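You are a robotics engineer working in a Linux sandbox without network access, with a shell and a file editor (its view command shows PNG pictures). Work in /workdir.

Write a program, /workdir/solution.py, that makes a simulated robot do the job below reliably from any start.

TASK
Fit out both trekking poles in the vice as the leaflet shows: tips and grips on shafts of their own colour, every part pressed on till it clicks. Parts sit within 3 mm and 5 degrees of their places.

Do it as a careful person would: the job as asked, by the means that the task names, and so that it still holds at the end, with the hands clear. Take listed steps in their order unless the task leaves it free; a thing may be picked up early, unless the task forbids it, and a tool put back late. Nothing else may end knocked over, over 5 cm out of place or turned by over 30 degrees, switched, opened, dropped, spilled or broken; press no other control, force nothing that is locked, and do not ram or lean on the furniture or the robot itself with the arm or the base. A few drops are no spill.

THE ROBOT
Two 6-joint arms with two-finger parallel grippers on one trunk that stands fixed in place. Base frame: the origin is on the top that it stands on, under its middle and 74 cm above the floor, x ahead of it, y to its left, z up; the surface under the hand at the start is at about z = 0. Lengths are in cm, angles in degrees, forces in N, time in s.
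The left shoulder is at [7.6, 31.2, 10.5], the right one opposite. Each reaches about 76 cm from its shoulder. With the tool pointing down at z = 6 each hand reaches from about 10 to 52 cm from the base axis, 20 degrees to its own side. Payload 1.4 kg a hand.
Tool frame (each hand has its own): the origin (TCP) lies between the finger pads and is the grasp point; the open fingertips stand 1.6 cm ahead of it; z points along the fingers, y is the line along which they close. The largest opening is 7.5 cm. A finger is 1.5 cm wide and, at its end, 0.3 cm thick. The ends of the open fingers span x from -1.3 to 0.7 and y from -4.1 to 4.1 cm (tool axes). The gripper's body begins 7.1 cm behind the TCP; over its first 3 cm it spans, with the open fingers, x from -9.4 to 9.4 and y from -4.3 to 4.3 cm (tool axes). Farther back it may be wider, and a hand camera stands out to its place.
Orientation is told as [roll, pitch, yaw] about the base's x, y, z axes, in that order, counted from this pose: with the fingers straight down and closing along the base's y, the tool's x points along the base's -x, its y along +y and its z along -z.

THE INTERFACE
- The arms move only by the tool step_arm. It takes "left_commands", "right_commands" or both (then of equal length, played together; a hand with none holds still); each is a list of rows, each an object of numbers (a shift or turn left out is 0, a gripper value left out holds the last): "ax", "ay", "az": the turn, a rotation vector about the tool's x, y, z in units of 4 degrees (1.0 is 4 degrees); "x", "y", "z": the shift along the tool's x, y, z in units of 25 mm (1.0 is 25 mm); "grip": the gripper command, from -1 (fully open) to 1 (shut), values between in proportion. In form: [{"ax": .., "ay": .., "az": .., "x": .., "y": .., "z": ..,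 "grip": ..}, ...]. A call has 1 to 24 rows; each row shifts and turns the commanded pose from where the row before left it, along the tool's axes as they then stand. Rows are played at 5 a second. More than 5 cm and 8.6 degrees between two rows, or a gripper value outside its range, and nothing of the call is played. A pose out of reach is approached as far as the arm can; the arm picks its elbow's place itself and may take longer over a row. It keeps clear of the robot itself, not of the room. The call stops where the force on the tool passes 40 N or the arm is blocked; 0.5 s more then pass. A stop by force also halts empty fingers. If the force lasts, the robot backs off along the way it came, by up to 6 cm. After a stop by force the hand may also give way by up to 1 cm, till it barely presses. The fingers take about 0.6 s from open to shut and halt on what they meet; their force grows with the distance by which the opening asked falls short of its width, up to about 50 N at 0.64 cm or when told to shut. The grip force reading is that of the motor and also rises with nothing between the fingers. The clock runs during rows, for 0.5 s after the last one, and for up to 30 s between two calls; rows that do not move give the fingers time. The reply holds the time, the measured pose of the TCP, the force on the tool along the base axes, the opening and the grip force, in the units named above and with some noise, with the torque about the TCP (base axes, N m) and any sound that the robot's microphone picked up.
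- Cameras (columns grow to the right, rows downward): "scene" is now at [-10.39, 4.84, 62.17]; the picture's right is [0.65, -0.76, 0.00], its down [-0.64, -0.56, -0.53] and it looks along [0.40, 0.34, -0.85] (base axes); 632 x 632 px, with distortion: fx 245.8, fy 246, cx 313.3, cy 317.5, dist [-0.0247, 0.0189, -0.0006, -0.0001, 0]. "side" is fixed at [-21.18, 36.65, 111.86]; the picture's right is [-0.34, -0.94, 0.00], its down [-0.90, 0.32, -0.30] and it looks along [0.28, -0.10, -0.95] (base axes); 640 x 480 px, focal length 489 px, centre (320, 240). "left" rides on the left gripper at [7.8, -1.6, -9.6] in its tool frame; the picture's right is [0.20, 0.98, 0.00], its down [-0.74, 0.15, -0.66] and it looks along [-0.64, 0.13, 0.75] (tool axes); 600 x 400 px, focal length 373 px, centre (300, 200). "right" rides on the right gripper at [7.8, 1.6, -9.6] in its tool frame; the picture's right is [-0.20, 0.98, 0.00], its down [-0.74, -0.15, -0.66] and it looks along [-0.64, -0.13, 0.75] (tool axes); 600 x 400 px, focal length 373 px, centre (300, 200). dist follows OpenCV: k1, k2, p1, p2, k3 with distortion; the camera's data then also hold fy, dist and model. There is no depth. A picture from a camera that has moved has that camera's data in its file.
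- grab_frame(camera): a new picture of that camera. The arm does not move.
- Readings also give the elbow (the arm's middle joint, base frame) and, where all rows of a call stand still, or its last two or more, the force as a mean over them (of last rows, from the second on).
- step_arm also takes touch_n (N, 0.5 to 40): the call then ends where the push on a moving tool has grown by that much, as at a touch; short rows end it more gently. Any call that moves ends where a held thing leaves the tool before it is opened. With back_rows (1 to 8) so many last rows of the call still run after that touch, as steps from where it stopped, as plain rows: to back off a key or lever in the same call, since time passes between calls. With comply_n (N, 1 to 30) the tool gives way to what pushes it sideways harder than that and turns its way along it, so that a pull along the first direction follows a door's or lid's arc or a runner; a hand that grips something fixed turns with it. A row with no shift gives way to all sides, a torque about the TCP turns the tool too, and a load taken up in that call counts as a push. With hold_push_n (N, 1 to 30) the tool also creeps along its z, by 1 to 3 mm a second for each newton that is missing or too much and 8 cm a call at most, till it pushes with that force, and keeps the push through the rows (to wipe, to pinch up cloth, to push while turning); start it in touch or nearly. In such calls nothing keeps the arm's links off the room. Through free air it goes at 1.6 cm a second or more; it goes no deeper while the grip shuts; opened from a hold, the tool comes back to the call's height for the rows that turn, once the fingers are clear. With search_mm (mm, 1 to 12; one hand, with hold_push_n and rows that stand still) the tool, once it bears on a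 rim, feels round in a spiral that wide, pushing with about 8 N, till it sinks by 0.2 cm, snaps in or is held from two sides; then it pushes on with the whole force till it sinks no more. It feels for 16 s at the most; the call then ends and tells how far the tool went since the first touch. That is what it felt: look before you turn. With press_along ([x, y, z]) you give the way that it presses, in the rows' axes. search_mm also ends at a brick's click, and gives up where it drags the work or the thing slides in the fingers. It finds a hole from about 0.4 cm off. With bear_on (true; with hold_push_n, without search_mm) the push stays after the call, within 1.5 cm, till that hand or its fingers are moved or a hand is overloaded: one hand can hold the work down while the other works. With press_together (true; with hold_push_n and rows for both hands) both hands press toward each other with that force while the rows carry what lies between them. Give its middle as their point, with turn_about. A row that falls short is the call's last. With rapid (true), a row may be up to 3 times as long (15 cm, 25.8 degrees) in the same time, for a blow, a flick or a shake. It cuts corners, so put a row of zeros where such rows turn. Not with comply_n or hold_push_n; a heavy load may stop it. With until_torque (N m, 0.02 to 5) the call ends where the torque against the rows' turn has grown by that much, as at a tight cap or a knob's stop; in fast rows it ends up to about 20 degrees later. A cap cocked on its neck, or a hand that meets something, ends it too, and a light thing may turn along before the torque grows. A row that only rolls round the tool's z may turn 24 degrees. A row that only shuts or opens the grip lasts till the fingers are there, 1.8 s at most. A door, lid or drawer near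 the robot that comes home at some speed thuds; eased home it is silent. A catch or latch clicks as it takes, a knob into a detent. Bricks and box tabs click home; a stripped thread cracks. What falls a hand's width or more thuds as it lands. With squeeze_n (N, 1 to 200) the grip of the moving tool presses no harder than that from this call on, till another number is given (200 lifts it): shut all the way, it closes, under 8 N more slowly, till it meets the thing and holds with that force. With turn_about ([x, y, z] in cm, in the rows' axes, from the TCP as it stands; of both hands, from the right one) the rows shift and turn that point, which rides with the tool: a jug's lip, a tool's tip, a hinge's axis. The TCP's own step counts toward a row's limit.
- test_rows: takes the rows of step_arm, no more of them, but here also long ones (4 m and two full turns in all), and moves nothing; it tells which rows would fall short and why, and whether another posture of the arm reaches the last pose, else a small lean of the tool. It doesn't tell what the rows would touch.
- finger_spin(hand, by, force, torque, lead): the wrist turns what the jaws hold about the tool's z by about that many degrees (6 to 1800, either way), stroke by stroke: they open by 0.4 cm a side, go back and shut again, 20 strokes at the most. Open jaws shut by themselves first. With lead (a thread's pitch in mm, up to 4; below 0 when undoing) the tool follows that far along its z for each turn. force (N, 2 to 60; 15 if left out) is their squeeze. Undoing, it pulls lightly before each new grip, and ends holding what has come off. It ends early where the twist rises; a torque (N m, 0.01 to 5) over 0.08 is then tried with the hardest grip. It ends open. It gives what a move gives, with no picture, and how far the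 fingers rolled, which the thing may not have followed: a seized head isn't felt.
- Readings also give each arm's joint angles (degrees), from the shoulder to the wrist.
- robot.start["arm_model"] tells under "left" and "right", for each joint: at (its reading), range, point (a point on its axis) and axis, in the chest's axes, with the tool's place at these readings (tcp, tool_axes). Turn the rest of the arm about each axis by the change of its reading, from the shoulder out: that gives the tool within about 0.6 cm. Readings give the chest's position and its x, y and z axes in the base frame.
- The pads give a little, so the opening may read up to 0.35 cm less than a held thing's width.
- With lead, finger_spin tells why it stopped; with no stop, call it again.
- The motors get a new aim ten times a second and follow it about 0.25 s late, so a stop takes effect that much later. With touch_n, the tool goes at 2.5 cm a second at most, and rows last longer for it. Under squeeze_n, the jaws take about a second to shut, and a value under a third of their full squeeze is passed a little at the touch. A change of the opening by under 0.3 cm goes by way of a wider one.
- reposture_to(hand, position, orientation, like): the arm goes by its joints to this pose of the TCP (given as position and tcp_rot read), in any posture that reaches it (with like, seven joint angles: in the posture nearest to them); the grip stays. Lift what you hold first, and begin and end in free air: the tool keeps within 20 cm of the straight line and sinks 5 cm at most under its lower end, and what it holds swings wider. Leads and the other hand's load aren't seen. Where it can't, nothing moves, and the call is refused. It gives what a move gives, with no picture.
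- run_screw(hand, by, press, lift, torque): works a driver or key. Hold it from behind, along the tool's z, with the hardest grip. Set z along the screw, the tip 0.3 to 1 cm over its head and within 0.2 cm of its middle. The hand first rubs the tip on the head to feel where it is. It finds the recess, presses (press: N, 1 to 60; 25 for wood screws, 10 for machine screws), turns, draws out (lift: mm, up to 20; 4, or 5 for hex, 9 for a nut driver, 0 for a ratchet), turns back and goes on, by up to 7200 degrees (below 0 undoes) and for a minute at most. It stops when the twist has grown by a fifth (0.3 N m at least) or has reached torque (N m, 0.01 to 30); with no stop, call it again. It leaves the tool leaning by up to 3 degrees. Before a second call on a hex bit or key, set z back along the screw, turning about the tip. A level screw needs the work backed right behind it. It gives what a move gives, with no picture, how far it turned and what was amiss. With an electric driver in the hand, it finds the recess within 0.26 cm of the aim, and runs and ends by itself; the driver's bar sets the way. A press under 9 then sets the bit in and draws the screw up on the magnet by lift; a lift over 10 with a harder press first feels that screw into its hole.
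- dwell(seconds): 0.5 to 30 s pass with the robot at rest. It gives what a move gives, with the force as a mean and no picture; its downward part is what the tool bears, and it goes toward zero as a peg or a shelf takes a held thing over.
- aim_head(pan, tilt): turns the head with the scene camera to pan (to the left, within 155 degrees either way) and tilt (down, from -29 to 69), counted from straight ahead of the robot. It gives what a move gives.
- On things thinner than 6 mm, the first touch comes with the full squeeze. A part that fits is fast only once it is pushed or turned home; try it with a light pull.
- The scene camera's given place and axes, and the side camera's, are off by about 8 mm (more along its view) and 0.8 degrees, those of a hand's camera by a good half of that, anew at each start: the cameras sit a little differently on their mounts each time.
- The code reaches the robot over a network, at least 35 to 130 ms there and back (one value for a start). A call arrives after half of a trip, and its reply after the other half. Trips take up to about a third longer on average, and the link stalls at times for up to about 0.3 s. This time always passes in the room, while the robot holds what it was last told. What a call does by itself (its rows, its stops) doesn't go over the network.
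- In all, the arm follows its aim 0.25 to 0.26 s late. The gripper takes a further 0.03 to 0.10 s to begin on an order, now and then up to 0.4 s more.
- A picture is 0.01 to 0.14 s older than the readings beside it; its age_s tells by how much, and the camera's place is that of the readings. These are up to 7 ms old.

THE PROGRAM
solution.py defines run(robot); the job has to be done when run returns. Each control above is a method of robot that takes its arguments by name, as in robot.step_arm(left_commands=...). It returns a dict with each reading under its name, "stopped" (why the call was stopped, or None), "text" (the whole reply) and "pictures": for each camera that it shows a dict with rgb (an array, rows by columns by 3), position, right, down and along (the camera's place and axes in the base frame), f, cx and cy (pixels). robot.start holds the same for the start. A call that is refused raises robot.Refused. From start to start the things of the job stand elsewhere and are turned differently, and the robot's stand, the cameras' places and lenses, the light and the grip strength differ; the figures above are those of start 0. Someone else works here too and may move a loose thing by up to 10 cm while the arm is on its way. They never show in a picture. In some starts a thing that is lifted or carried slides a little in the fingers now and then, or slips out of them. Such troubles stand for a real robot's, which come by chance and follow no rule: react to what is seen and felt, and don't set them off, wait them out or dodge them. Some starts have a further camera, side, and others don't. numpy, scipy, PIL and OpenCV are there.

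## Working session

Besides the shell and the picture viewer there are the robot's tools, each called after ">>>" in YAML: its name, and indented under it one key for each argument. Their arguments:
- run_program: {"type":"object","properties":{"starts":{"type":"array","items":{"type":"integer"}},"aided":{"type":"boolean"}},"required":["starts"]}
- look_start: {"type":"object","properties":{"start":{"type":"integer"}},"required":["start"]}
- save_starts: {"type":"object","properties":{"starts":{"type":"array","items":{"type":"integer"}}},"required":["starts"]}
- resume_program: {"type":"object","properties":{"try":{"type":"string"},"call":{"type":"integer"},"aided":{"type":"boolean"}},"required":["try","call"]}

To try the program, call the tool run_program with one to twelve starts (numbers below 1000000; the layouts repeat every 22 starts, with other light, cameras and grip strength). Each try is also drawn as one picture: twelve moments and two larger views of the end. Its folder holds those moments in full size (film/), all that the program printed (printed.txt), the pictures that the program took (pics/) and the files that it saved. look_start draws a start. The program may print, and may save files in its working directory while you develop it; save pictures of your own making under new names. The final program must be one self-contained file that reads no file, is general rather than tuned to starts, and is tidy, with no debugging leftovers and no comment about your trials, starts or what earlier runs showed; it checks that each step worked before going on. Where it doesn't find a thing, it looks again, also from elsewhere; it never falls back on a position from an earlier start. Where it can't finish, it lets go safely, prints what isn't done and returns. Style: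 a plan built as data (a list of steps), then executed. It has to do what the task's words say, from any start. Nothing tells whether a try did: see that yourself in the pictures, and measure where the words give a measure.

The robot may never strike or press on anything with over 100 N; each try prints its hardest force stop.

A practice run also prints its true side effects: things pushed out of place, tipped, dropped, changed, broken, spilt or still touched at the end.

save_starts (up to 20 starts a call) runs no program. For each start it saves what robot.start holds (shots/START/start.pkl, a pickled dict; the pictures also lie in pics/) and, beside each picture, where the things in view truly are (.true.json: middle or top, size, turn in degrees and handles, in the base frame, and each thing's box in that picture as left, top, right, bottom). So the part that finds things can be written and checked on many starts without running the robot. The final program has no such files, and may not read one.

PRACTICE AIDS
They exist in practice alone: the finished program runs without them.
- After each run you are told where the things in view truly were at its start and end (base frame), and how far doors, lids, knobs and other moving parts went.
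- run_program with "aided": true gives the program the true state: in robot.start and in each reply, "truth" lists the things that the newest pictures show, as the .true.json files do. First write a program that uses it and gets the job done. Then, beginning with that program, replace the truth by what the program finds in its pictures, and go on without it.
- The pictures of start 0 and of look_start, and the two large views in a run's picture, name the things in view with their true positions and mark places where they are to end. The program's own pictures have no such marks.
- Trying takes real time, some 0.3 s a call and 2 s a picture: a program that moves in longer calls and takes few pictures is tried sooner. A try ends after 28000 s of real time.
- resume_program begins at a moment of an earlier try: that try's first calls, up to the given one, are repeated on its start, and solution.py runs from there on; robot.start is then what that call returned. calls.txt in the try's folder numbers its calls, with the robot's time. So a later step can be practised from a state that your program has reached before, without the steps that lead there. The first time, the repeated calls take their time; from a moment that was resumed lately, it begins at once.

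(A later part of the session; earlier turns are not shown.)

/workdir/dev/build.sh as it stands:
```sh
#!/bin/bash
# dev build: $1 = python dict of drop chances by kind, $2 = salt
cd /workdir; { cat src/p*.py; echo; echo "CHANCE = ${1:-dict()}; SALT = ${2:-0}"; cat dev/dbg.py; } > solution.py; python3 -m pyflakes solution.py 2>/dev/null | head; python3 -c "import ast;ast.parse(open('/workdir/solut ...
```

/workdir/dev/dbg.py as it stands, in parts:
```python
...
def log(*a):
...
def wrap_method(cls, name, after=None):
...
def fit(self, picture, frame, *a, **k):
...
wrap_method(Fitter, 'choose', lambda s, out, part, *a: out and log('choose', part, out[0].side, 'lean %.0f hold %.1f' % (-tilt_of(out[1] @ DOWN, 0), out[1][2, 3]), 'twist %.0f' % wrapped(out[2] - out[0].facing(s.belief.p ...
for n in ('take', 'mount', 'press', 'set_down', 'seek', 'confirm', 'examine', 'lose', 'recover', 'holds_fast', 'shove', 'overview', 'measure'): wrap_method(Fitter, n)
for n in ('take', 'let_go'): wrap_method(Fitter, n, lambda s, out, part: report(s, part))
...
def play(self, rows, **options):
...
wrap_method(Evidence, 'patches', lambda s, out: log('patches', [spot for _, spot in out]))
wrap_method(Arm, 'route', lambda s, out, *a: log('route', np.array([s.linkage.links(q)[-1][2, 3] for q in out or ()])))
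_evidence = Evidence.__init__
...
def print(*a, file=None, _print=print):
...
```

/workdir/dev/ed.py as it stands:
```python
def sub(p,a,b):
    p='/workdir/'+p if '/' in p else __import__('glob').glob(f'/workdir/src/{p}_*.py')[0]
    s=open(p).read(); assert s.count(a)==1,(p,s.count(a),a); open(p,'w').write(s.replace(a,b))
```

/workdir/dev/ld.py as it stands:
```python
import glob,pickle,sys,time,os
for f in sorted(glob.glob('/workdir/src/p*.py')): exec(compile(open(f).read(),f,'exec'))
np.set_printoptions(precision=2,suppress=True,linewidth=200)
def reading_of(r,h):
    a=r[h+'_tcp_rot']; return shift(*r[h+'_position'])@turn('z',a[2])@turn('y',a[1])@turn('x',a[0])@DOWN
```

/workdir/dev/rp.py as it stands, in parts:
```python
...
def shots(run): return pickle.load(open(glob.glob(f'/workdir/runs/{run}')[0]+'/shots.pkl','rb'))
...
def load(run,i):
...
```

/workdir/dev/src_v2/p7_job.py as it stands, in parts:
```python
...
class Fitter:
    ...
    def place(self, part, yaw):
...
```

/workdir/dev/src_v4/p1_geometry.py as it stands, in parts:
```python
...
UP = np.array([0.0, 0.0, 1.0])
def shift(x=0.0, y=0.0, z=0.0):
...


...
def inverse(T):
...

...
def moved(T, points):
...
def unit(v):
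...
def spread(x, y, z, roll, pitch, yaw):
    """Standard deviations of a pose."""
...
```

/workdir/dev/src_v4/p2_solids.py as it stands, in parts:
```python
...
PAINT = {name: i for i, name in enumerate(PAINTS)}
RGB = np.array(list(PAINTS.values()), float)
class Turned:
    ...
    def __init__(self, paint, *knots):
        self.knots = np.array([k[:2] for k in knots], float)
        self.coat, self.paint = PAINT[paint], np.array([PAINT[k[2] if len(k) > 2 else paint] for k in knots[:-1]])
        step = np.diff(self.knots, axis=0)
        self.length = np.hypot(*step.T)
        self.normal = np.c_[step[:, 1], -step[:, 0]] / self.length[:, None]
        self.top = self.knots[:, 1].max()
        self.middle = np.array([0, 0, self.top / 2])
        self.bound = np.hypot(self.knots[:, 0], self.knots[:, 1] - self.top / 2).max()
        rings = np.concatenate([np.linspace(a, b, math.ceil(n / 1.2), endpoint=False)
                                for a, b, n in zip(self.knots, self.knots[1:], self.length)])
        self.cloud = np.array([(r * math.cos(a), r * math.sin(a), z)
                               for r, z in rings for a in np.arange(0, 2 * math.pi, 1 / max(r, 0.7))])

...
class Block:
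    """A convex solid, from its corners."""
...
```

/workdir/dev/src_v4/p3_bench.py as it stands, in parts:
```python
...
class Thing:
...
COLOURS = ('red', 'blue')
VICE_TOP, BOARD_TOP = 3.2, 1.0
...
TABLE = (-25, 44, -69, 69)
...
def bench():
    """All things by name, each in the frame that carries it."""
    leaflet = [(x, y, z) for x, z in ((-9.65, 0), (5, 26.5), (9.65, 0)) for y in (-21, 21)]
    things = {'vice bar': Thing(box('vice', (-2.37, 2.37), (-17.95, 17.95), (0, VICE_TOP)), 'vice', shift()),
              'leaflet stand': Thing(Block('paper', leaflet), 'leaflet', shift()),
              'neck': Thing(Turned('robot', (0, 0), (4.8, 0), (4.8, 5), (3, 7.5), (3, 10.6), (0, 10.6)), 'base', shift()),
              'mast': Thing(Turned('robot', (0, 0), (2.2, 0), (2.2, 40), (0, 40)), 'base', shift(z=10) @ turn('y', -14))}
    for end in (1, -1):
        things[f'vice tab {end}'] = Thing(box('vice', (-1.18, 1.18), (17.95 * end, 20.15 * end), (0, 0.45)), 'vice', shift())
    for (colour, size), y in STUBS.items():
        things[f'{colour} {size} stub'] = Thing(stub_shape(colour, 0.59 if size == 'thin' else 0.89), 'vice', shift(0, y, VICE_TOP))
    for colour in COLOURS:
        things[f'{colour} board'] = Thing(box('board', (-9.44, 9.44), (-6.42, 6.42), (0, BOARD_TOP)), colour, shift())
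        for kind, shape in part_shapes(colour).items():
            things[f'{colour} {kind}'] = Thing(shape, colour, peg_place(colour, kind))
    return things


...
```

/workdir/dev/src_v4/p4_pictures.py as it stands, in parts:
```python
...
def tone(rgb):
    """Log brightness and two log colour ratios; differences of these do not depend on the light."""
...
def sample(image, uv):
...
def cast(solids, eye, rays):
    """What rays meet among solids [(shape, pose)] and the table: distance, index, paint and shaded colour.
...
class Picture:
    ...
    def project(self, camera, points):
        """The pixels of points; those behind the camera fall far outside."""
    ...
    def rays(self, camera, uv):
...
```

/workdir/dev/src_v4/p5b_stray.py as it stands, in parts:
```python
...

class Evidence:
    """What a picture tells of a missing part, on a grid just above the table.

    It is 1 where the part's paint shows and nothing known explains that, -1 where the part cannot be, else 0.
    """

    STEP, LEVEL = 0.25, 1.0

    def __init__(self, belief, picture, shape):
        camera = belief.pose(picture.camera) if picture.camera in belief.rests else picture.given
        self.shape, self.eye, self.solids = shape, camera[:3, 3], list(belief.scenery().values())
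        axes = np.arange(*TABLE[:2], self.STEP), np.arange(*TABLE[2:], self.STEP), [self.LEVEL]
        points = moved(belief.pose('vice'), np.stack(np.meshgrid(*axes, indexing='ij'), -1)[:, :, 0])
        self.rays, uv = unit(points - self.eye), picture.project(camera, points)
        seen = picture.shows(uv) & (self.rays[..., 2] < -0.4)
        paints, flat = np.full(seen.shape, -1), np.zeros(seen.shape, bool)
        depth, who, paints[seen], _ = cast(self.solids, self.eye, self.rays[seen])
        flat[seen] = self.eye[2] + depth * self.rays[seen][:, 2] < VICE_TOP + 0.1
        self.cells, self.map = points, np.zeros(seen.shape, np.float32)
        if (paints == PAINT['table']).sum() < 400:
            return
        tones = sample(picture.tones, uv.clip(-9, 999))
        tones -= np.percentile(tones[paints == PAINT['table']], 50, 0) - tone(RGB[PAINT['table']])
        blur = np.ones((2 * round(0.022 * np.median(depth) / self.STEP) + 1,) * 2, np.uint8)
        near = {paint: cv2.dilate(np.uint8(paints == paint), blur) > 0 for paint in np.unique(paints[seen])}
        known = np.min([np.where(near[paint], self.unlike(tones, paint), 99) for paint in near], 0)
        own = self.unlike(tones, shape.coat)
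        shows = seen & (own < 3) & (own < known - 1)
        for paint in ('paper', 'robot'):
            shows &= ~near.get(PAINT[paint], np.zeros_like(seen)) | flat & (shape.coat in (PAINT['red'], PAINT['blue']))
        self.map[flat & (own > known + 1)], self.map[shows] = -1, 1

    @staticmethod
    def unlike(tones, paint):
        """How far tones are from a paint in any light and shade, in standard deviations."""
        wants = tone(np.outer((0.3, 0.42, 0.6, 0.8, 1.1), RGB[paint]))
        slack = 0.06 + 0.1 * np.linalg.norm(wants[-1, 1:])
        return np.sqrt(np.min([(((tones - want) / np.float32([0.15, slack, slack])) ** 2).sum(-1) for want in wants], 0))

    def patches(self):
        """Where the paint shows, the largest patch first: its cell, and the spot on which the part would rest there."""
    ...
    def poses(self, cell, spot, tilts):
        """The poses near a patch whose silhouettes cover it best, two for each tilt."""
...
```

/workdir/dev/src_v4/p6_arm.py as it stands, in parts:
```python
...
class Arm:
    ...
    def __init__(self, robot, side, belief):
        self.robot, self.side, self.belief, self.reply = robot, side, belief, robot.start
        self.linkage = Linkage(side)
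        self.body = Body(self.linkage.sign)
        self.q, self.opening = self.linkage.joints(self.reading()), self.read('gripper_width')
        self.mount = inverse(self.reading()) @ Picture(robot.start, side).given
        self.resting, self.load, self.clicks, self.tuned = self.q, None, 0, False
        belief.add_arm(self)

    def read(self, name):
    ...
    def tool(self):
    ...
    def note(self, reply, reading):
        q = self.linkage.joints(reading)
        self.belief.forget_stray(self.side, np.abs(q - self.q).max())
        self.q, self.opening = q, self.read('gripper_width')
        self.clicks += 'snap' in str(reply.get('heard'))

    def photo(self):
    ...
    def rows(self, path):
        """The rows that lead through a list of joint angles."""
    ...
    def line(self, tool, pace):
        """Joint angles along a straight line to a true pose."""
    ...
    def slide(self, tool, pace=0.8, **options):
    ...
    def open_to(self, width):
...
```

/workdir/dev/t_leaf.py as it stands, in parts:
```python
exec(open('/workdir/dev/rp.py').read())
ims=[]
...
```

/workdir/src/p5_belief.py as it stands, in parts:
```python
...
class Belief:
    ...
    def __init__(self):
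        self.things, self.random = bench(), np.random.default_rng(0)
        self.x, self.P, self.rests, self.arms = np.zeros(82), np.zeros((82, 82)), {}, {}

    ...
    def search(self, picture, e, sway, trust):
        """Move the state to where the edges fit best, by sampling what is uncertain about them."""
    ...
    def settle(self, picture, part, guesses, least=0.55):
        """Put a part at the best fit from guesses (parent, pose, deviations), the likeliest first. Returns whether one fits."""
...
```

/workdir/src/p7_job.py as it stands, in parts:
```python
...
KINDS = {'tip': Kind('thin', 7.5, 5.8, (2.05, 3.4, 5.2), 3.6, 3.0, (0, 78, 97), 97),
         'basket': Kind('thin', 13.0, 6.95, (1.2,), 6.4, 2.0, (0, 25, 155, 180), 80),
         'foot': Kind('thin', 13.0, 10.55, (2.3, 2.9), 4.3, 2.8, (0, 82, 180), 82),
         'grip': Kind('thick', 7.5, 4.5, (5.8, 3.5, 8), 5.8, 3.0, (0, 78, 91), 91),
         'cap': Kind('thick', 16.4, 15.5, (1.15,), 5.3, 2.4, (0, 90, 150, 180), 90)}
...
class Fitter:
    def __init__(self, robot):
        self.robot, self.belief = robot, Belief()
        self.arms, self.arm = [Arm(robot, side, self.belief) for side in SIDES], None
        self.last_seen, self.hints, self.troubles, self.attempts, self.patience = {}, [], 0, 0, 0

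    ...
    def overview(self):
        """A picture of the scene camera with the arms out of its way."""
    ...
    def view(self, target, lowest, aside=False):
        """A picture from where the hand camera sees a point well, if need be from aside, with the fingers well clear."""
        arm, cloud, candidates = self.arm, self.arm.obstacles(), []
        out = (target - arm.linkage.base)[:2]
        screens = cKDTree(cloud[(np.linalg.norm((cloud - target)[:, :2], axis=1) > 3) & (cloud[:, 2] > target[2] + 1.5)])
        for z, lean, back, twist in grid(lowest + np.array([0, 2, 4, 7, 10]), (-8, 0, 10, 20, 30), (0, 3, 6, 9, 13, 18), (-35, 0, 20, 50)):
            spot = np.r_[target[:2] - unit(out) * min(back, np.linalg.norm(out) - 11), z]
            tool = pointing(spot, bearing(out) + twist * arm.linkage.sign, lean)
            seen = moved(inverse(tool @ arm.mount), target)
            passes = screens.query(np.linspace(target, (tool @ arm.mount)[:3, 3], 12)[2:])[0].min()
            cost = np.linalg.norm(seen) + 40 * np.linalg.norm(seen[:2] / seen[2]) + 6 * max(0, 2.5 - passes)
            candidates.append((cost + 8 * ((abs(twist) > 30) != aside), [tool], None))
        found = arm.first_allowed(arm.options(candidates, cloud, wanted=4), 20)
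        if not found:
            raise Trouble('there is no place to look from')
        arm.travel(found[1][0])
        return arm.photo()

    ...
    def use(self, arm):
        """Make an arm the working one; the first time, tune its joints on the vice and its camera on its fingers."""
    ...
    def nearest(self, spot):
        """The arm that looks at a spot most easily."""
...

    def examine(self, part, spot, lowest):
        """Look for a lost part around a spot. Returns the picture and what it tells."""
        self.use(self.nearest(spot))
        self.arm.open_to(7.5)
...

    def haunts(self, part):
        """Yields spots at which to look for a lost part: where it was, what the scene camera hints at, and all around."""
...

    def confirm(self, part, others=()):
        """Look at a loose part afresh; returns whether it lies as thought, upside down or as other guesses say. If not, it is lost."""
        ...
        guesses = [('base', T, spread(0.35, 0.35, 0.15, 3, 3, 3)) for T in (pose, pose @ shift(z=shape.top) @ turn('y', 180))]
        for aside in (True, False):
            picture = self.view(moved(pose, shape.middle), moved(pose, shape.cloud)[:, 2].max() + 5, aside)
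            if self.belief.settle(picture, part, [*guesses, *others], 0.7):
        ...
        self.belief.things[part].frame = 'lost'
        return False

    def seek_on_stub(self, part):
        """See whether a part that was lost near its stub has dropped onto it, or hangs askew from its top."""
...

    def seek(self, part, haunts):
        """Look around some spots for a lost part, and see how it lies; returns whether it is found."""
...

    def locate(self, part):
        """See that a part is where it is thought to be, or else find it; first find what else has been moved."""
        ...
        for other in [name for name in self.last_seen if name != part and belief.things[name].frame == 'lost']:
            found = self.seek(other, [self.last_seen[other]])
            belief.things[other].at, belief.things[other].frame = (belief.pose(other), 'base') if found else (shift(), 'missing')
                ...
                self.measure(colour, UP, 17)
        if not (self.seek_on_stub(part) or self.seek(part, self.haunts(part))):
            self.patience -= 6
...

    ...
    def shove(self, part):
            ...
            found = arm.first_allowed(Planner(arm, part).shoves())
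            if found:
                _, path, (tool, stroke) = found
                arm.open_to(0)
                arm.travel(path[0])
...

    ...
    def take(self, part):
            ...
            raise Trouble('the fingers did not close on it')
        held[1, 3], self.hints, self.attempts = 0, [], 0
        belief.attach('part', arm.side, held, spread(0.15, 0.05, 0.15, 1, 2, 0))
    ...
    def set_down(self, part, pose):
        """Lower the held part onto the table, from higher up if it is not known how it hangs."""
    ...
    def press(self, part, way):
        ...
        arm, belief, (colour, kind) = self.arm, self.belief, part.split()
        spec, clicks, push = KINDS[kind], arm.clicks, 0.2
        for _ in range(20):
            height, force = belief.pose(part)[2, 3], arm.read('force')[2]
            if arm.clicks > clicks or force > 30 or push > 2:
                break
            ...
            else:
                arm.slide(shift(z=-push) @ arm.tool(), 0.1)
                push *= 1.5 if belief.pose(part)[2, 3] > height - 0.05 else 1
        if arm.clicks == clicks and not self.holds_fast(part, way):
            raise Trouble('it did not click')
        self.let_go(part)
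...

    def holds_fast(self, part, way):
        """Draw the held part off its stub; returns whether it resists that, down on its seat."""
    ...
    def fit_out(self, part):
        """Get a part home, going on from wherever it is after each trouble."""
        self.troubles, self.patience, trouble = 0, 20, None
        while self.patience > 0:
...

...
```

View /workdir/dev/m0.png

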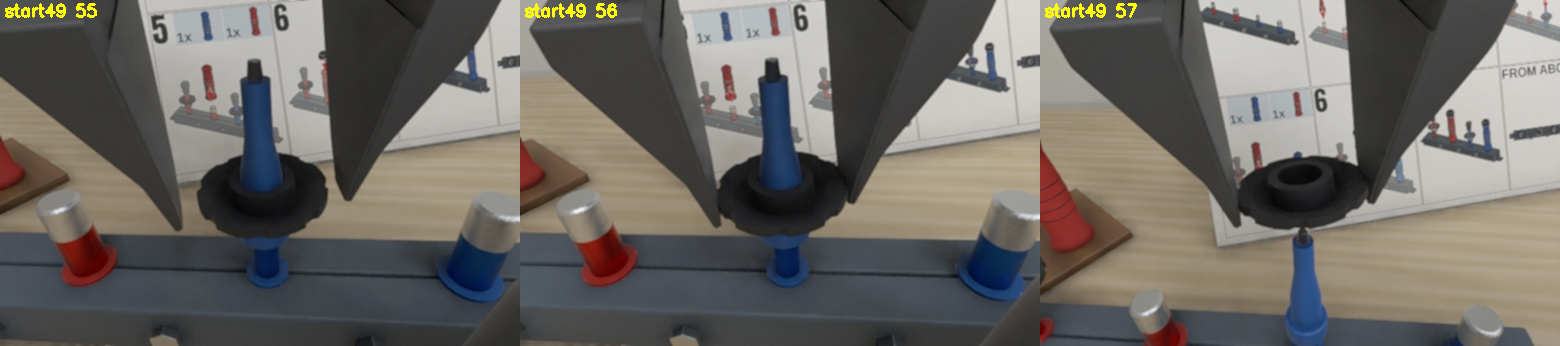

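```bash
cd /workdir; python3 - <<'P'
import glob,re,collections,numpy as np
R=collections.defaultdict(list)
for f in sorted(glob.glob('runs/01[3-8]*/log.txt')):
    kind=None
    for l in open(f):
        m=re.match(r'press \w+ (\w+)',l)
        if m: kind=m.group(1); F=[0]; continue
        if kind:
            m=re.search(r'F \[(.*?)\]',l)
            if m and 'grip' not in l.split('F [')[0]:
                F.append(float(m.group(1).split()[2]))
                if 'snap' in l: R[kind].append((max(F),max(np.diff(F)),len(F)-1)); kind=None
            elif m or 'TROUBLE' in l: kind=None
for k,v in R.items():
    v=np.array(v); print(k,len(v),'max force',np.percentile(v[:,0],[50,90,100]),'step',np.percentile(v[:,1],[50,90,100]),'calls',np.percentile(v[:,2],[50,90,100]))
P
grep -h "did not click" runs/01[3-8]*/log.txt | sort | uniq -c; grep -ho "'heard': '[^']*'" runs/01*/log.txt | sort | uniq -c;  awk '/pic16 /{f=1} /pic20 /{f=0} f' runs/018_start44/log.txt | grep -v "route\|shading" | cut -c1-160 | head -40
```

```text
tip 35 max force [14.8 16.5 20. ] step [ 9.   10.46 11.7 ] calls [ 4.  6. 15.]
basket 32 max force [ 4.65  9.12 26.3 ] step [ 3.45  7.09 13.  ] calls [2. 3. 5.]
foot 29 max force [3.   6.14 6.9 ] step [1.8  4.82 6.1 ] calls [3. 4. 4.]
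grip 26 max force [ 6.3  9.2 17.7] step [ 4.1   6.05 13.7 ] calls [4. 4. 5.]
cap 24 max force [13.45 15.67 18.7 ] step [ 6.95  9.38 10.7 ] calls [4. 5. 5.]
      1 Could not fit the red cap: it did not click.
     10 TROUBLE in mount it did not click
      2 TROUBLE in place it did not click
     14 TROUBLE in press it did not click
      1 blue basket: it did not click
      1 blue tip: it did not click
      8 red cap: it did not click
      2 red tip: it did not click
      3 'heard': 'pop'
    247 'heard': 'snap'
      9 'heard': 'thud'
    pic16 part  [ 0.08 -0.03 -0.02  0.03  0.05  0.26] ok 1.00 n=171 
  #63 t=120 L 1 rows  grip 1.00 [15.96 36.66  9.98] F [0.2 0.1 1. ] w 1.52 50.5 
    pic17 part  [ 0.01  0.01  0.03  0.02 -1.36 -0.  ] ok 0.96 n=83 
    BELIEF red tip [16.09 36.2  10.63] foot 7.09 tilt 8.3 TRUE ([16.5, 36.3, 10.6], 8, [6.8, 14.4])
press red tip
  #65 t=125 L 21 rows {'touch_n': 12}  [15.63 36.84  9.32] F [ 1.5 -0.8  7.8] w 1.52 50.2 
  #66 t=126 L 2 rows   [15.63 36.84  9.32] F [1.8 0.2 7.5] w 1.52 49.7 
  #67 t=127 L 4 rows   [15.63 36.84  9.32] F [ 1.1 -0.6  7.4] w 1.52 50.0 
  #68 t=129 L 5 rows   [15.63 36.84  9.32] F [ 1.2 -1.   7. ] w 1.52 49.8 
  #69 t=131 L 7 rows   [15.63 36.86  9.27] F [ 0.  -1.4  7.7] w 1.52 49.8 
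  #70 t=134 L 11 rows   [15.66 36.82  9.28] F [-0.9 -0.5  4. ] w 1.52 50.5 
  #71 t=137 L 16 rows   [15.66 36.82  9.28] F [-1.  -1.   5.5] w 1.52 50.4 
holds_fast red tip
  #72 t=138 L 2 rows   [15.7  36.82  9.31] F [-1.9 -0.3  0.7] w 1.52 50.2 
  #73 t=141 L 11 rows {'touch_n': 18}  [15.64 37.07 11.49] F [-0.6 -0.8 -0.8] w 1.52 50.1 
TROUBLE in press it did not click
red tip: it did not click
recover red tip
  #74 t=143 L 7 rows   [15.68 37.11 14.46] F [ 0.2 -1.  -0.4] w 1.52 50.3 
mount red tip
  #76 t=146 L 9 rows   [15.58 36.66 11.95] F [1.2 0.5 1.4] w 1.52 50.1 
    pic18 part  [-0.01 -0.   -0.01 -0.03 -0.35 -0.  ] ok 0.96 n=85 
    pic18 vice  [ 0.    0.    0.01 -0.02 -0.02  0.01] ok 1.00 n=99 
  #78 t=147 L 2 rows {'touch_n': 15}  [15.72 36.85 10.77] F [0.2 0.7 0.6] w 1.52 50.0 
    pic19 part  [ 0.01  0.   -0.03 -0.08 -0.3  -0.  ] ok 0.96 n=85 
    pic19 vice  [-0.02  0.03  0.01 -0.   -0.02  0.11] ok 0.96 n=111 
press red tip
  #80 t=151 L 10 rows {'touch_n': 12}  [15.69 36.82  9.18] F [-1.6 -2.   1.4] w 1.52 49.9 {'stopped': "stopped in row 10 (left hand): the force on the tool chan
  #81 t=152 L 2 rows   [15.65 36.83  9.16] F [ 1.3  2.  10.4] w 1.52 49.9 
  #82 t=153 L 4 rows   [15.66 36.82  9.09] F [ 1.   1.4 14.6] w 1.52 50.1 
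  #83 t=155 L 4 rows   [15.65 36.82  8.7 ] F [ 0.2  0.6 11.7] w 1.52 50.2 {'heard': 'snap'}
  #84 t=156 L 1 rows  grip 0.04 [15.57 36.86  8.48] F [-0.5 -0.1  1.1] w 3.62 0.0 
  #85 t=157 L 2 rows   [15.78 36.98  9.94] F [ 0.2  0.3 -1. ] w 3.62 0.1 
    BELIEF red tip [15.7  36.36  9.43] foot 5.85 tilt 0.2 TRUE ([16.0, 36.5, 9.4], 1, [5.8, 13.0])
```

```bash
cd /workdir; python3 - <<'P'
import sys,re; sys.path.insert(0,'dev')
from ed import sub
# clicks
sub('p6',"self.resting, self.load, self.clicks, self.tuned = self.q, None, 0, False","self.resting, self.load, self.tuned = self.q, None, False")
sub('p6',"""        self.clicks += 'snap' in str(reply.get('heard'))
""","""        heard = str(reply.get('heard'))
        self.belief.clicked = 'snap' in heard or self.belief.clicked and 'pop' not in heard
""")
sub('p5',"""        self.things, self.random = bench(), np.random.default_rng(0)
""","""        self.things, self.random, self.clicked = bench(), np.random.default_rng(0), False
""")
sub('p7',"spec, clicks, push = KINDS[kind], arm.clicks, 0.2","spec, push = KINDS[kind], 0.2")
sub('p7',"if arm.clicks > clicks or force > 30 or push > 2:","if belief.clicked or force > 26 or push > 2:")
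sub('p7',"""            else:
                arm.slide(shift(z=-push) @ arm.tool(), 0.1)
                push *= 1.5 if belief.pose(part)[2, 3] > height - 0.05 else 1
        if arm.clicks == clicks and not self.holds_fast(part, way):""","""            elif arm.play(arm.rows(arm.line(shift(z=-push) @ arm.tool(), 0.1))):
                break
            elif belief.pose(part)[2, 3] > height - 0.05:
                push *= 1.5
        if not (belief.clicked or self.holds_fast(part, way)):""")
sub('p7',"self.troubles, self.patience, trouble = 0, 20, None","self.troubles, self.patience, self.belief.clicked, trouble = 0, 20, False, None")
# leaflet
sub('p3',"""    leaflet = [(x, y, z) for x, z in ((-9.65, 0), (5, 26.5), (9.65, 0)) for y in (-21, 21)]
""","""    leaflet = Block('paper', [(x, y, z) for x, z in ((-9.65, 0), (5, 26.5), (9.65, 0)) for y in (-21, 21)])
    # The leaflet is only placed from afar, so the arms give it a wider berth.
    leaflet.cloud = leaflet.cloud * (1, 1.11, 1.05) - (1.2, 0, 0)
""")
sub('p3',"Thing(Block('paper', leaflet), 'leaflet', shift())","Thing(leaflet, 'leaflet', shift())")
# evidence
sub('p5b','''class Evidence:
    """What a picture tells of a missing part, on a grid just above the table.

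    It is 1 where the part's paint shows and nothing known explains that, -1 where the part cannot be, else 0.
    """

    STEP, LEVEL = 0.25, 1.0
''','''class Evidence:
    """What a picture tells of a missing part, on a grid just above the table.

    The map is 1 where the part's paint shows and nothing known explains that, -1 where the part cannot be, else 0.
    """

    STEP, LEVEL = 0.25, 1.0
    GRID = np.stack(np.meshgrid(np.arange(*TABLE[:2], STEP), np.arange(*TABLE[2:], STEP), [LEVEL], indexing='ij'), -1)[:, :, 0]
    # What may look like a paint, in shade, in gloss or in print.
    MIMICS = {'red': ('paper', 'robot'), 'blue': ('paper', 'robot'), 'black': ('paper', 'robot', 'black', 'grey', 'steel'),
              'grey': ('paper', 'robot', 'black', 'grey', 'steel', 'vice')}
''')
s=open('src/p5b_stray.py').read()
a=s.index("        axes = np.arange(*TABLE[:2]"); b=s.index("    @staticmethod")
s=s[:a]+'''        self.cells = moved(belief.pose('vice'), self.GRID)
        self.rays, uv = unit(self.cells - self.eye), picture.project(camera, self.cells)
        seen = picture.shows(uv) & (self.rays[..., 2] < -0.4)
        paints, heights = np.full(seen.shape, -1), np.full(seen.shape, np.inf)
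        depth, _, paints[seen], _ = cast(self.solids, self.eye, self.rays[seen])
        heights[seen] = self.eye[2] + depth * self.rays[seen][:, 2]
        # The flanks of the vice lie in shade, as dark as the robot.
        paints[(paints == PAINT['vice']) & (heights < VICE_TOP - 0.05)] = PAINT['robot']
        self.flat, self.map = heights < VICE_TOP + 0.1, np.zeros(seen.shape, np.float32)
        if (paints == PAINT['table']).sum() < 400:
            return
        tones = sample(picture.tones, uv.clip(-9, 999))
        tones -= np.percentile(tones[paints == PAINT['table']], 50, 0) - tone(RGB[PAINT['table']])
        blur = np.ones((2 * round(0.022 * np.median(depth) / self.STEP) + 1,) * 2, np.uint8)
        near = {paint: cv2.dilate(np.uint8(paints == paint), blur) > 0 for paint in np.unique(paints[seen])}
        known = np.min([np.where(near[paint], self.unlike(tones, paint), 99) for paint in near], 0)
        own = self.unlike(tones, PAINT[shape.coat])
        shows = seen & (own < 3) & (own < known - 1)
        for paint in self.MIMICS[shape.coat]:
            shows &= ~near.get(PAINT[paint], np.zeros_like(seen)) | self.flat & (shape.coat in COLOURS)
        self.map[self.flat & (own > known + 1)], self.map[shows] = -1, 1

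'''+s[b:]
s+='''

class Search:
    """Where to look for a lost part: at patches of its paint, or else where most is unseen near its last place."""

    def __init__(self, belief, last):
        self.last, self.hints, self.visits = last, [], []
        self.cells = moved(belief.pose('vice'), Evidence.GRID * (1, 1, 0))
        solids = [*belief.solids().values(), *((arm.body.socket, shift()) for arm in belief.arms.values())]
        points = np.concatenate([moved(T, shape.cloud) for shape, T in solids])
        self.unseen = cKDTree(points[points[:, 2] < 8, :2]).query(self.cells[..., :2])[0] > 1.2
        self.unseen &= moved(inverse(belief.pose('leaflet')), self.cells)[..., 0] < 0

    def note(self, evidence, close):
        """Take the hints from a picture; only a close one rules out what it shows."""
        self.hints += [spot for _, spot in evidence.patches()[:3]]
        self.unseen &= ~(evidence.flat & close & (np.linalg.norm(self.cells - evidence.eye, axis=-1) < 42))

    def next_spot(self):
        """The spot to look at next, None at the end, and how often a hint has led there by then."""
        for hint in sorted(self.hints, key=lambda hint: np.linalg.norm(hint - self.last)):
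            if count_near(hint, self.visits) < 2:
                self.visits.append(hint)
                return hint, count_near(hint, self.visits)
        room = cv2.erode(np.float32(self.unseen), np.ones((5, 5), np.uint8))
        chance = cv2.GaussianBlur(room / (((self.cells - self.last) ** 2).sum(-1) + 25) ** 1.5, (0, 0), 4 / Evidence.STEP) * room
        spot = self.cells[np.unravel_index(chance.argmax(), chance.shape)]
        self.unseen &= np.linalg.norm(self.cells - spot, axis=-1) > 3
        return spot if chance.any() else None, 0


def count_near(spot, others):
    return sum(np.linalg.norm((spot - other)[:2]) < 3 for other in others)
'''
open('src/p5b_stray.py','w').write(s)
sub('p2',"self.coat, self.paint = PAINT[paint], ","self.coat, self.paint = paint, ")
s=open('src/p7_job.py').read()
a=s.index("    def examine(self"); b=s.index("    def confirm(")
s=s[:a]+s[b:]
a=s.index("    def seek(self"); b=s.index("    def locate(")
s=s[:a]+'''    def seek(self, part, views):
        """Search for a lost part in up to so many views, and see how it lies; returns whether it is found.

        A spot at which it has often been found to no avail is passed over.
        """
        belief, shape, tilts = self.belief, self.belief.things[part].shape, KINDS[part.split()[1]].rests
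        search = Search(belief, self.last_seen[part])
        for view in range(views):
            with contextlib.suppress(Trouble):
                if view == 4:
                    search.note(Evidence(belief, self.overview(), shape), False)
                target, hinted = search.next_spot()
                if target is None:
                    break
                self.use(self.nearest(target))
                self.arm.open_to(7.5)
                picture = self.view(target + UP, target[2] + max(shape.top, 4) + 5 if hinted else 17, hinted == 2)
                for frame in ('vice', *COLOURS):
                    belief.fit(picture, frame)
                evidence = Evidence(belief, picture, shape)
                search.note(evidence, True)
                guesses = [('base', pose, spread(0.3, 0.3, 0.2, 5, 5, 5)) for cell, spot in evidence.patches()
                           if np.linalg.norm(spot - target) < 6 and count_near(spot, self.finds) < 3
                           for pose in evidence.poses(cell, spot, tilts)]
                if belief.settle(picture, part, guesses, 0.65) and self.confirm(part):
                    self.finds.append(moved(belief.pose(part), shape.middle))
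                    return True
        self.finds = []
        return False

'''+s[b:]
open('src/p7_job.py','w').write(s)
sub('p7',"self.seek(other, [self.last_seen[other]])","self.seek(other, 4)")
sub('p7',"self.seek(part, self.haunts(part))","self.seek(part, 50)")
sub('p7',"self.last_seen, self.hints, self.troubles","self.last_seen, self.finds, self.troubles")
sub('p7',"held[1, 3], self.hints, self.attempts","held[1, 3], self.finds, self.attempts")
sub('p7',"""        for aside in (True, False):
            picture = self.view(moved(pose""","""        self.use(self.nearest(pose[:3, 3]))
        for aside in (True, False):
            picture = self.view(moved(pose""")
sub('p7',"""            return False
        picture = self.view(np.r_[stub""","""            return False
        self.use(self.nearest(stub))
        picture = self.view(np.r_[stub""")
sub('p7',"(-8, 0, 10, 20, 30), (0, 3, 6, 9, 13, 18)","(-35, -20, -8, 0, 10, 20, 30), (0, 3, 6, 9, 13, 18)")
sub('p7',"candidates.append((cost + 8 * ((abs(twist) > 30) != aside), [tool], None))","candidates.append((cost + max(0, -8 - lean) / 4 + 8 * ((abs(twist) > 30) != aside), [tool], None))")
sub('p7',"""            if found:
                return self.set_down(part""","""            if found:
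                self.troubles += aim > 1
                return self.set_down(part""")
sub('dev/dbg.py',"'confirm', 'examine', 'lose'","'confirm', 'lose'")
sub('dev/dbg.py',"wrap_method(Arm, 'route'","wrap_method(Search, 'next_spot', lambda s, out: log('next', *out))\nwrap_method(Arm, 'route'")
P
grep -n "coat" src/*.py; cat dev/t_stray.py | head -40
```

```text
src/p2_solids.py:17:        self.coat, self.paint = paint, np.array([PAINT[k[2] if len(k) > 2 else paint] for k in knots[:-1]])
src/p5b_stray.py:36:        own = self.unlike(tones, PAINT[shape.coat])
src/p5b_stray.py:38:        for paint in self.MIMICS[shape.coat]:
src/p5b_stray.py:39:            shows &= ~near.get(PAINT[paint], np.zeros_like(seen)) | self.flat & (shape.coat in COLOURS)
exec(open('/workdir/dev/fake.py').read())
rng=np.random.default_rng(int(sys.argv[1])); out=[]
t0=time.time()
while time.time()-t0<500:
    n=int(rng.integers(22)); R=Fake(n); f=R.f=Fitter(R); B=f.belief
    for k in('vice','red','blue','leaflet'): B.attach(k,'base',standing(*LAY[n][k]),np.zeros(6))
    for arm in f.arms:
        cloud=arm.obstacles(); poses=[standing(*arm.linkage.base[:2],yaw*arm.linkage.sign)@pointing((19,0,22),0,15) for yaw in (55,40,25,10,0)]
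        arm.q=arm.resting=max(map(arm.linkage.joints,poses),key=lambda q:min(4,*arm.room(q,cloud)[::2]))
    k=int(rng.integers(10)); part=PARTS[k]
    for p in PARTS[:k]:
        c,kind=p.split(); B.things[p].frame,B.things[p].at='vice',shift(0,STUBS[c,KINDS[kind].stub],KINDS[kind].seat)
    src=B.pose(part)[:3,3]; stub=f.stub(part); th=B.things[part]; th.frame='lost'; sol=B.solids(); spec=KINDS[part.split()[1]]
    blocks=[(s,T) for s,T in sol.values() if isinstance(s,Block)]+[(a.body.socket,shift()) for a in f.arms]+[(a.body.plate,shift()) for a in f.arms]; tree=cKDTree(np.concatenate([moved(T,s.cloud) for s,T in sol.values() if not isinstance(s,Block)]+[moved(shift(*a.linkage.base),a.body.column.cloud) for a in f.arms]))
    while True:
        spot=src+(stub-src)*rng.random()**2+rng.normal(0,6,3); spot[2]=0
        for c in COLOURS:
            if (abs(moved(inverse(B.pose(c)),spot))[:2]<(9,6)).all(): spot[2]=1
        tilt=rng.choice([t for t in spec.rests if t not in (25,155,150)]); T=th.shape.resting(spot+0.02*UP,rng.uniform(0,360),tilt); pts=moved(T,th.shape.cloud)
        if spot[0]>-7 and abs(spot[1]-LAY[n]['vice'][1])<60 and min(s.gap(moved(inverse(U),pts)).min() for s,U in blocks)>0 and tree.query(pts)[0].min()>0.5: break
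    B.attach('part','base',T,np.zeros(6)); th.frame,th.at='part',shift()
    res='NONE'; P=[Planner(a,part) for a in f.arms]; t1=time.time()
    for aim in range(4):
        if any(True for p in P for m in p.moves(aim)): res=f'aim{aim}'; break
    else:
        if any(next(p.shoves(),None) for p in P): res='shove'
    print(res,part.split()[1],tilt,n,part.split()[0],spot.round(1),'%.0f'%bearing(T[:3,2]),'%.0fs'%(time.time()-t1),flush=True)
```

```bash
cd /workdir; export OMP_NUM_THREADS=1; python3 - <<'P'
import sys,re; sys.path.insert(0,'dev')
from ed import sub
sub('p5b',"""        self.unseen &= moved(inverse(belief.pose('leaflet')), self.cells)[..., 0] < 0
""","""        self.unseen &= (np.abs(moved(inverse(belief.pose('leaflet')), self.cells) - (10, 0, 0)) > (20, 22, 1)).any(-1)
""")
P
cat > dev/t_ev.py <<'P'
exec(open('/workdir/dev/rp.py').read())
import collections
tot=collections.Counter()
for run in sys.argv[1:]:
    S=shots(run); n=0
    for i,s in enumerate(S):
        if 'lost' not in s: continue
        n+=1
        if n>45: break
        B,pic,s=load(run,i); part=s['lost']; E=Evidence(B,pic,B.things[part].shape); P=[p for _,p in E.patches()]
        if P: print(run,i,part,pic.camera[:5],[p.round(1).tolist() for p in P])
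P
python3 dev/t_ev.py 018_start49 017_start36 017_start27 017_start38
```

```text
018_start49 81 blue foot right [[22.6, -55.5, 1.0]]
017_start36 34 red basket right [[20.5, 8.1, 1.0]]
017_start36 36 red basket right [[20.6, 8.1, 1.0]]
017_start36 47 red basket left  [[25.4, 5.9, 1.0]]
017_start36 49 red basket left  [[25.3, 5.8, 1.0]]
017_start36 71 blue basket right [[27.7, -33.1, 0.0]]
017_start36 73 blue basket right [[28.1, -32.6, 0.0]]
017_start36 85 blue basket right [[24.0, -61.1, 0.0], [36.6, -51.2, -0.0], [35.4, -55.2, 0.0]]
017_start36 87 blue basket right [[23.9, -61.3, -0.0], [35.4, -53.7, 0.0]]
017_start36 140 blue grip right [[10.3, -62.4, 1.0]]
017_start36 142 blue grip right [[10.0, -60.6, 1.0]]
017_start27 22 blue tip right [[26.1, -9.7, 0.0]]
017_start27 24 blue tip right [[26.0, -9.7, 0.0]]
017_start27 55 red basket left  [[29.8, 9.2, 1.0]]
017_start27 57 red basket left  [[29.2, 7.8, 1.0]]
017_start27 65 red basket left  [[29.3, 7.7, 1.0]]
017_start27 67 red basket left  [[29.4, 7.8, 1.0]]
017_start27 86 blue basket right [[22.7, -63.6, 0.0], [20.0, -86.1, 0.0]]
017_start27 88 blue basket right [[22.7, -63.6, 0.0]]
017_start27 92 blue basket right [[17.9, -66.8, 0.0], [30.3, -86.0, 0.0]]
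017_start27 94 blue basket right [[17.9, -67.1, 0.0]]
017_start27 113 red foot left  [[24.9, 10.3, 1.0]]
017_start27 115 red foot left  [[25.0, 10.3, 1.0]]
017_start27 133 blue foot right [[15.2, -56.7, 1.0]]
017_start27 135 blue foot right [[15.0, -56.6, 1.0]]
017_start27 166 blue grip right [[22.0, -53.4, 1.0]]
017_start27 168 blue grip right [[22.9, -54.3, 1.0]]
017_start38 49 blue basket right [[29.9, -28.6, -0.0]]
017_start38 51 blue basket right [[30.1, -28.8, 0.0]]
017_start38 68 red foot left  [[13.2, 12.4, 1.0]]
017_start38 70 red foot left  [[13.0, 13.0, 1.0]]
017_start38 111 red cap right [[11.2, 9.7, 1.0]]
017_start38 113 red cap left  [[11.2, 8.9, 1.0]]
```

```bash
cd /workdir; dev/build.sh
```

```text
(no output)
```

>>> run_program:
  starts: [49,15,20,25]
  aided: true

```text
start 49: the program ran to its end; ended at 584 s after 376 calls; force stops 0; side effects: none; picture: runs/019_start49/film.png
truly, at the start (base frame, cm): red pole tip middle [21.0, 5.8, 4.6], turned -123.0 degrees; mud basket middle [28.9, 7.9, 1.8], turned -123.0 degrees; rubber foot middle [23.4, 11.4, 2.8], turned -123.0 degrees; red pole grip middle [26.5, 2.3, 7.0], turned -123.0 degrees; grip cap middle [17.4, 11.0, 2.0], turned -123.0 degrees; blue pole tip middle [12.4, -48.9, 4.6], turned -84.0 degrees; mud basket middle [18.5, -54.3, 1.8], turned -84.0 degrees; rubber foot middle [12.1, -55.0, 2.8], turned -84.0 degrees; blue pole grip middle [18.8, -48.2, 7.0], turned -84.0 degrees; grip cap middle [6.9, -52.1, 2.0], turned -84.0 degrees; leaflet middle [41.6, -29.6, 13.3], turned -74.0 degrees; left peg board middle [23.4, 7.8, 1.3], turned -123.0 degrees; right peg board middle [13.7, -51.8, 1.3], turned -84.0 degrees
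truly, at the end (base frame, cm): red pole tip middle [16.0, -3.5, 9.4], turned -164.0 degrees; mud basket middle [16.0, -3.5, 7.8], turned -63.0 degrees; rubber foot middle [16.0, -3.5, 12.4], turned -100.0 degrees; red pole grip middle [16.0, -12.5, 10.5], turned -121.0 degrees; grip cap middle [16.0, -12.5, 16.5], turned -131.0 degrees; blue pole tip middle [16.0, -21.5, 9.4], turned 81.0 degrees; mud basket middle [16.0, -21.5, 7.8], turned 2.0 degrees; rubber foot middle [16.0, -21.5, 12.4], turned 24.0 degrees; blue pole grip middle [16.0, -30.5, 10.5], turned -55.0 degrees; grip cap middle [16.0, -30.5, 16.5], turned 20.0 degrees; right peg board middle [13.7, -51.8, 1.3], turned -83.0 degrees; leaflet middle [41.6, -29.6, 13.3], turned -74.0 degrees; left peg board middle [23.5, 7.8, 1.3], turned -123.0 degrees

start 15: the program ran to its end; ended at 1086 s after 655 calls; force stops 0; side effects: none; picture: runs/019_start15/film.png
truly, at the start (base frame, cm): red pole tip middle [21.7, 13.8, 4.6], turned -98.0 degrees; mud basket middle [28.0, 19.0, 1.8], turned -98.0 degrees; rubber foot middle [21.5, 19.9, 2.8], turned -98.0 degrees; red pole grip middle [28.1, 13.0, 7.0], turned -98.0 degrees; grip cap middle [16.3, 17.1, 2.0], turned -98.0 degrees; blue pole tip middle [3.1, -46.5, 4.6], turned -81.0 degrees; mud basket middle [9.4, -51.5, 1.8], turned -81.0 degrees; rubber foot middle [3.0, -52.5, 2.8], turned -81.0 degrees; blue pole grip middle [9.5, -45.5, 7.0], turned -81.0 degrees; grip cap middle [-2.3, -49.8, 2.0], turned -81.0 degrees; leaflet middle [39.0, -28.0, 13.3], turned -81.0 degrees; left peg board middle [23.1, 16.7, 1.3], turned -98.0 degrees; right peg board middle [4.5, -49.3, 1.3], turned -81.0 degrees
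truly, at the end (base frame, cm): red pole tip middle [16.1, -3.6, 9.4], turned -21.0 degrees; mud basket middle [16.0, -3.5, 7.8], turned 145.0 degrees; rubber foot middle [16.1, -3.6, 12.4], turned 121.0 degrees; red pole grip middle [16.0, -12.5, 10.5], turned -102.0 degrees; grip cap middle [16.0, -12.5, 16.5], turned -110.0 degrees; blue pole tip middle [16.1, -21.5, 9.5], turned -178.0 degrees; mud basket middle [16.0, -21.5, 7.9], turned 79.0 degrees; rubber foot middle [16.2, -21.4, 12.5], turned 139.0 degrees; blue pole grip middle [16.0, -30.5, 10.5], turned -9.0 degrees; grip cap middle [16.0, -30.5, 16.5], turned 53.0 degrees; leaflet middle [39.0, -28.0, 13.3], turned -81.0 degrees; left peg board middle [23.1, 16.7, 1.3], turned -98.0 degrees; right peg board middle [4.5, -49.3, 1.3], turned -81.0 degrees

start 20: the program ran to its end; ended at 498 s after 229 calls; force stops 0; side effects: none; picture: runs/019_start20/film.png
truly, at the start (base frame, cm): red pole tip middle [21.9, 3.3, 4.6], turned -105.0 degrees; mud basket middle [28.7, 7.7, 1.8], turned -105.0 degrees; rubber foot middle [22.5, 9.3, 2.8], turned -105.0 degrees; red pole grip middle [28.2, 1.6, 7.0], turned -105.0 degrees; grip cap middle [16.9, 7.2, 2.0], turned -105.0 degrees; blue pole tip middle [2.4, -53.8, 4.6], turned -87.0 degrees; mud basket middle [8.2, -59.5, 1.8], turned -87.0 degrees; rubber foot middle [1.7, -59.8, 2.8], turned -87.0 degrees; blue pole grip middle [8.9, -53.4, 7.0], turned -87.0 degrees; grip cap middle [-3.3, -56.5, 2.0], turned -87.0 degrees; leaflet middle [39.9, -33.2, 13.3], turned -82.0 degrees; left peg board middle [23.6, 5.9, 1.3], turned -105.0 degrees; right peg board middle [3.6, -56.7, 1.3], turned -87.0 degrees
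truly, at the end (base frame, cm): red pole tip middle [13.2, -3.5, 0.8], turned -129.0 degrees; mud basket middle [28.8, 7.6, 1.8], turned -105.0 degrees; rubber foot middle [22.5, 9.3, 2.8], turned -105.0 degrees; red pole grip middle [28.2, 1.6, 7.0], turned -105.0 degrees; grip cap middle [17.0, 7.1, 2.0], turned -105.0 degrees; blue pole tip middle [2.4, -53.8, 4.6], turned -87.0 degrees; mud basket middle [8.2, -59.5, 1.8], turned -87.0 degrees; rubber foot middle [1.7, -59.8, 2.8], turned -87.0 degrees; blue pole grip middle [8.9, -53.4, 7.0], turned -87.0 degrees; grip cap middle [-3.3, -56.5, 2.0], turned -87.0 degrees; leaflet middle [39.9, -33.2, 13.3], turned -82.0 degrees; right peg board middle [3.6, -56.7, 1.3], turned -87.0 degrees; left peg board middle [23.7, 5.9, 1.3], turned -105.0 degrees

start 25: the program ran to its end; ended at 618 s after 405 calls; force stops 0; side effects: none; picture: runs/019_start25/film.png
truly, at the start (base frame, cm): red pole tip middle [18.3, 13.1, 4.6], turned -83.0 degrees; mud basket middle [23.1, 19.7, 1.8], turned -83.0 degrees; rubber foot middle [16.6, 18.9, 2.8], turned -83.0 degrees; red pole grip middle [24.8, 13.8, 7.0], turned -83.0 degrees; grip cap middle [12.3, 14.9, 2.0], turned -83.0 degrees; blue pole tip middle [10.8, -45.4, 4.6], turned -89.0 degrees; mud basket middle [16.5, -51.2, 1.8], turned -89.0 degrees; rubber foot middle [10.0, -51.4, 2.8], turned -89.0 degrees; blue pole grip middle [17.3, -45.2, 7.0], turned -89.0 degrees; grip cap middle [5.1, -48.0, 2.0], turned -89.0 degrees; leaflet middle [39.8, -29.0, 13.3], turned -107.0 degrees; left peg board middle [19.0, 16.2, 1.3], turned -83.0 degrees; right peg board middle [11.9, -48.3, 1.3], turned -89.0 degrees
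truly, at the end (base frame, cm): red pole tip middle [16.0, -3.5, 9.4], turned -40.0 degrees; mud basket middle [16.0, -3.5, 7.8], turned 141.0 degrees; rubber foot middle [16.1, -3.4, 12.4], turned -91.0 degrees; red pole grip middle [16.0, -12.5, 10.5], turned -68.0 degrees; grip cap middle [16.0, -12.5, 16.5], turned -98.0 degrees; blue pole tip middle [16.1, -21.5, 9.4], turned 82.0 degrees; mud basket middle [16.0, -21.5, 7.8], turned 4.0 degrees; rubber foot middle [16.1, -21.5, 12.4], turned 30.0 degrees; blue pole grip middle [16.0, -30.5, 10.5], turned -65.0 degrees; grip cap middle [16.0, -30.5, 16.5], turned 30.0 degrees; leaflet middle [39.8, -29.0, 13.3], turned -107.0 degrees; left peg board middle [19.0, 16.2, 1.3], turned -83.0 degrees; right peg board middle [11.9, -48.4, 1.3], turned -89.0 degrees
```

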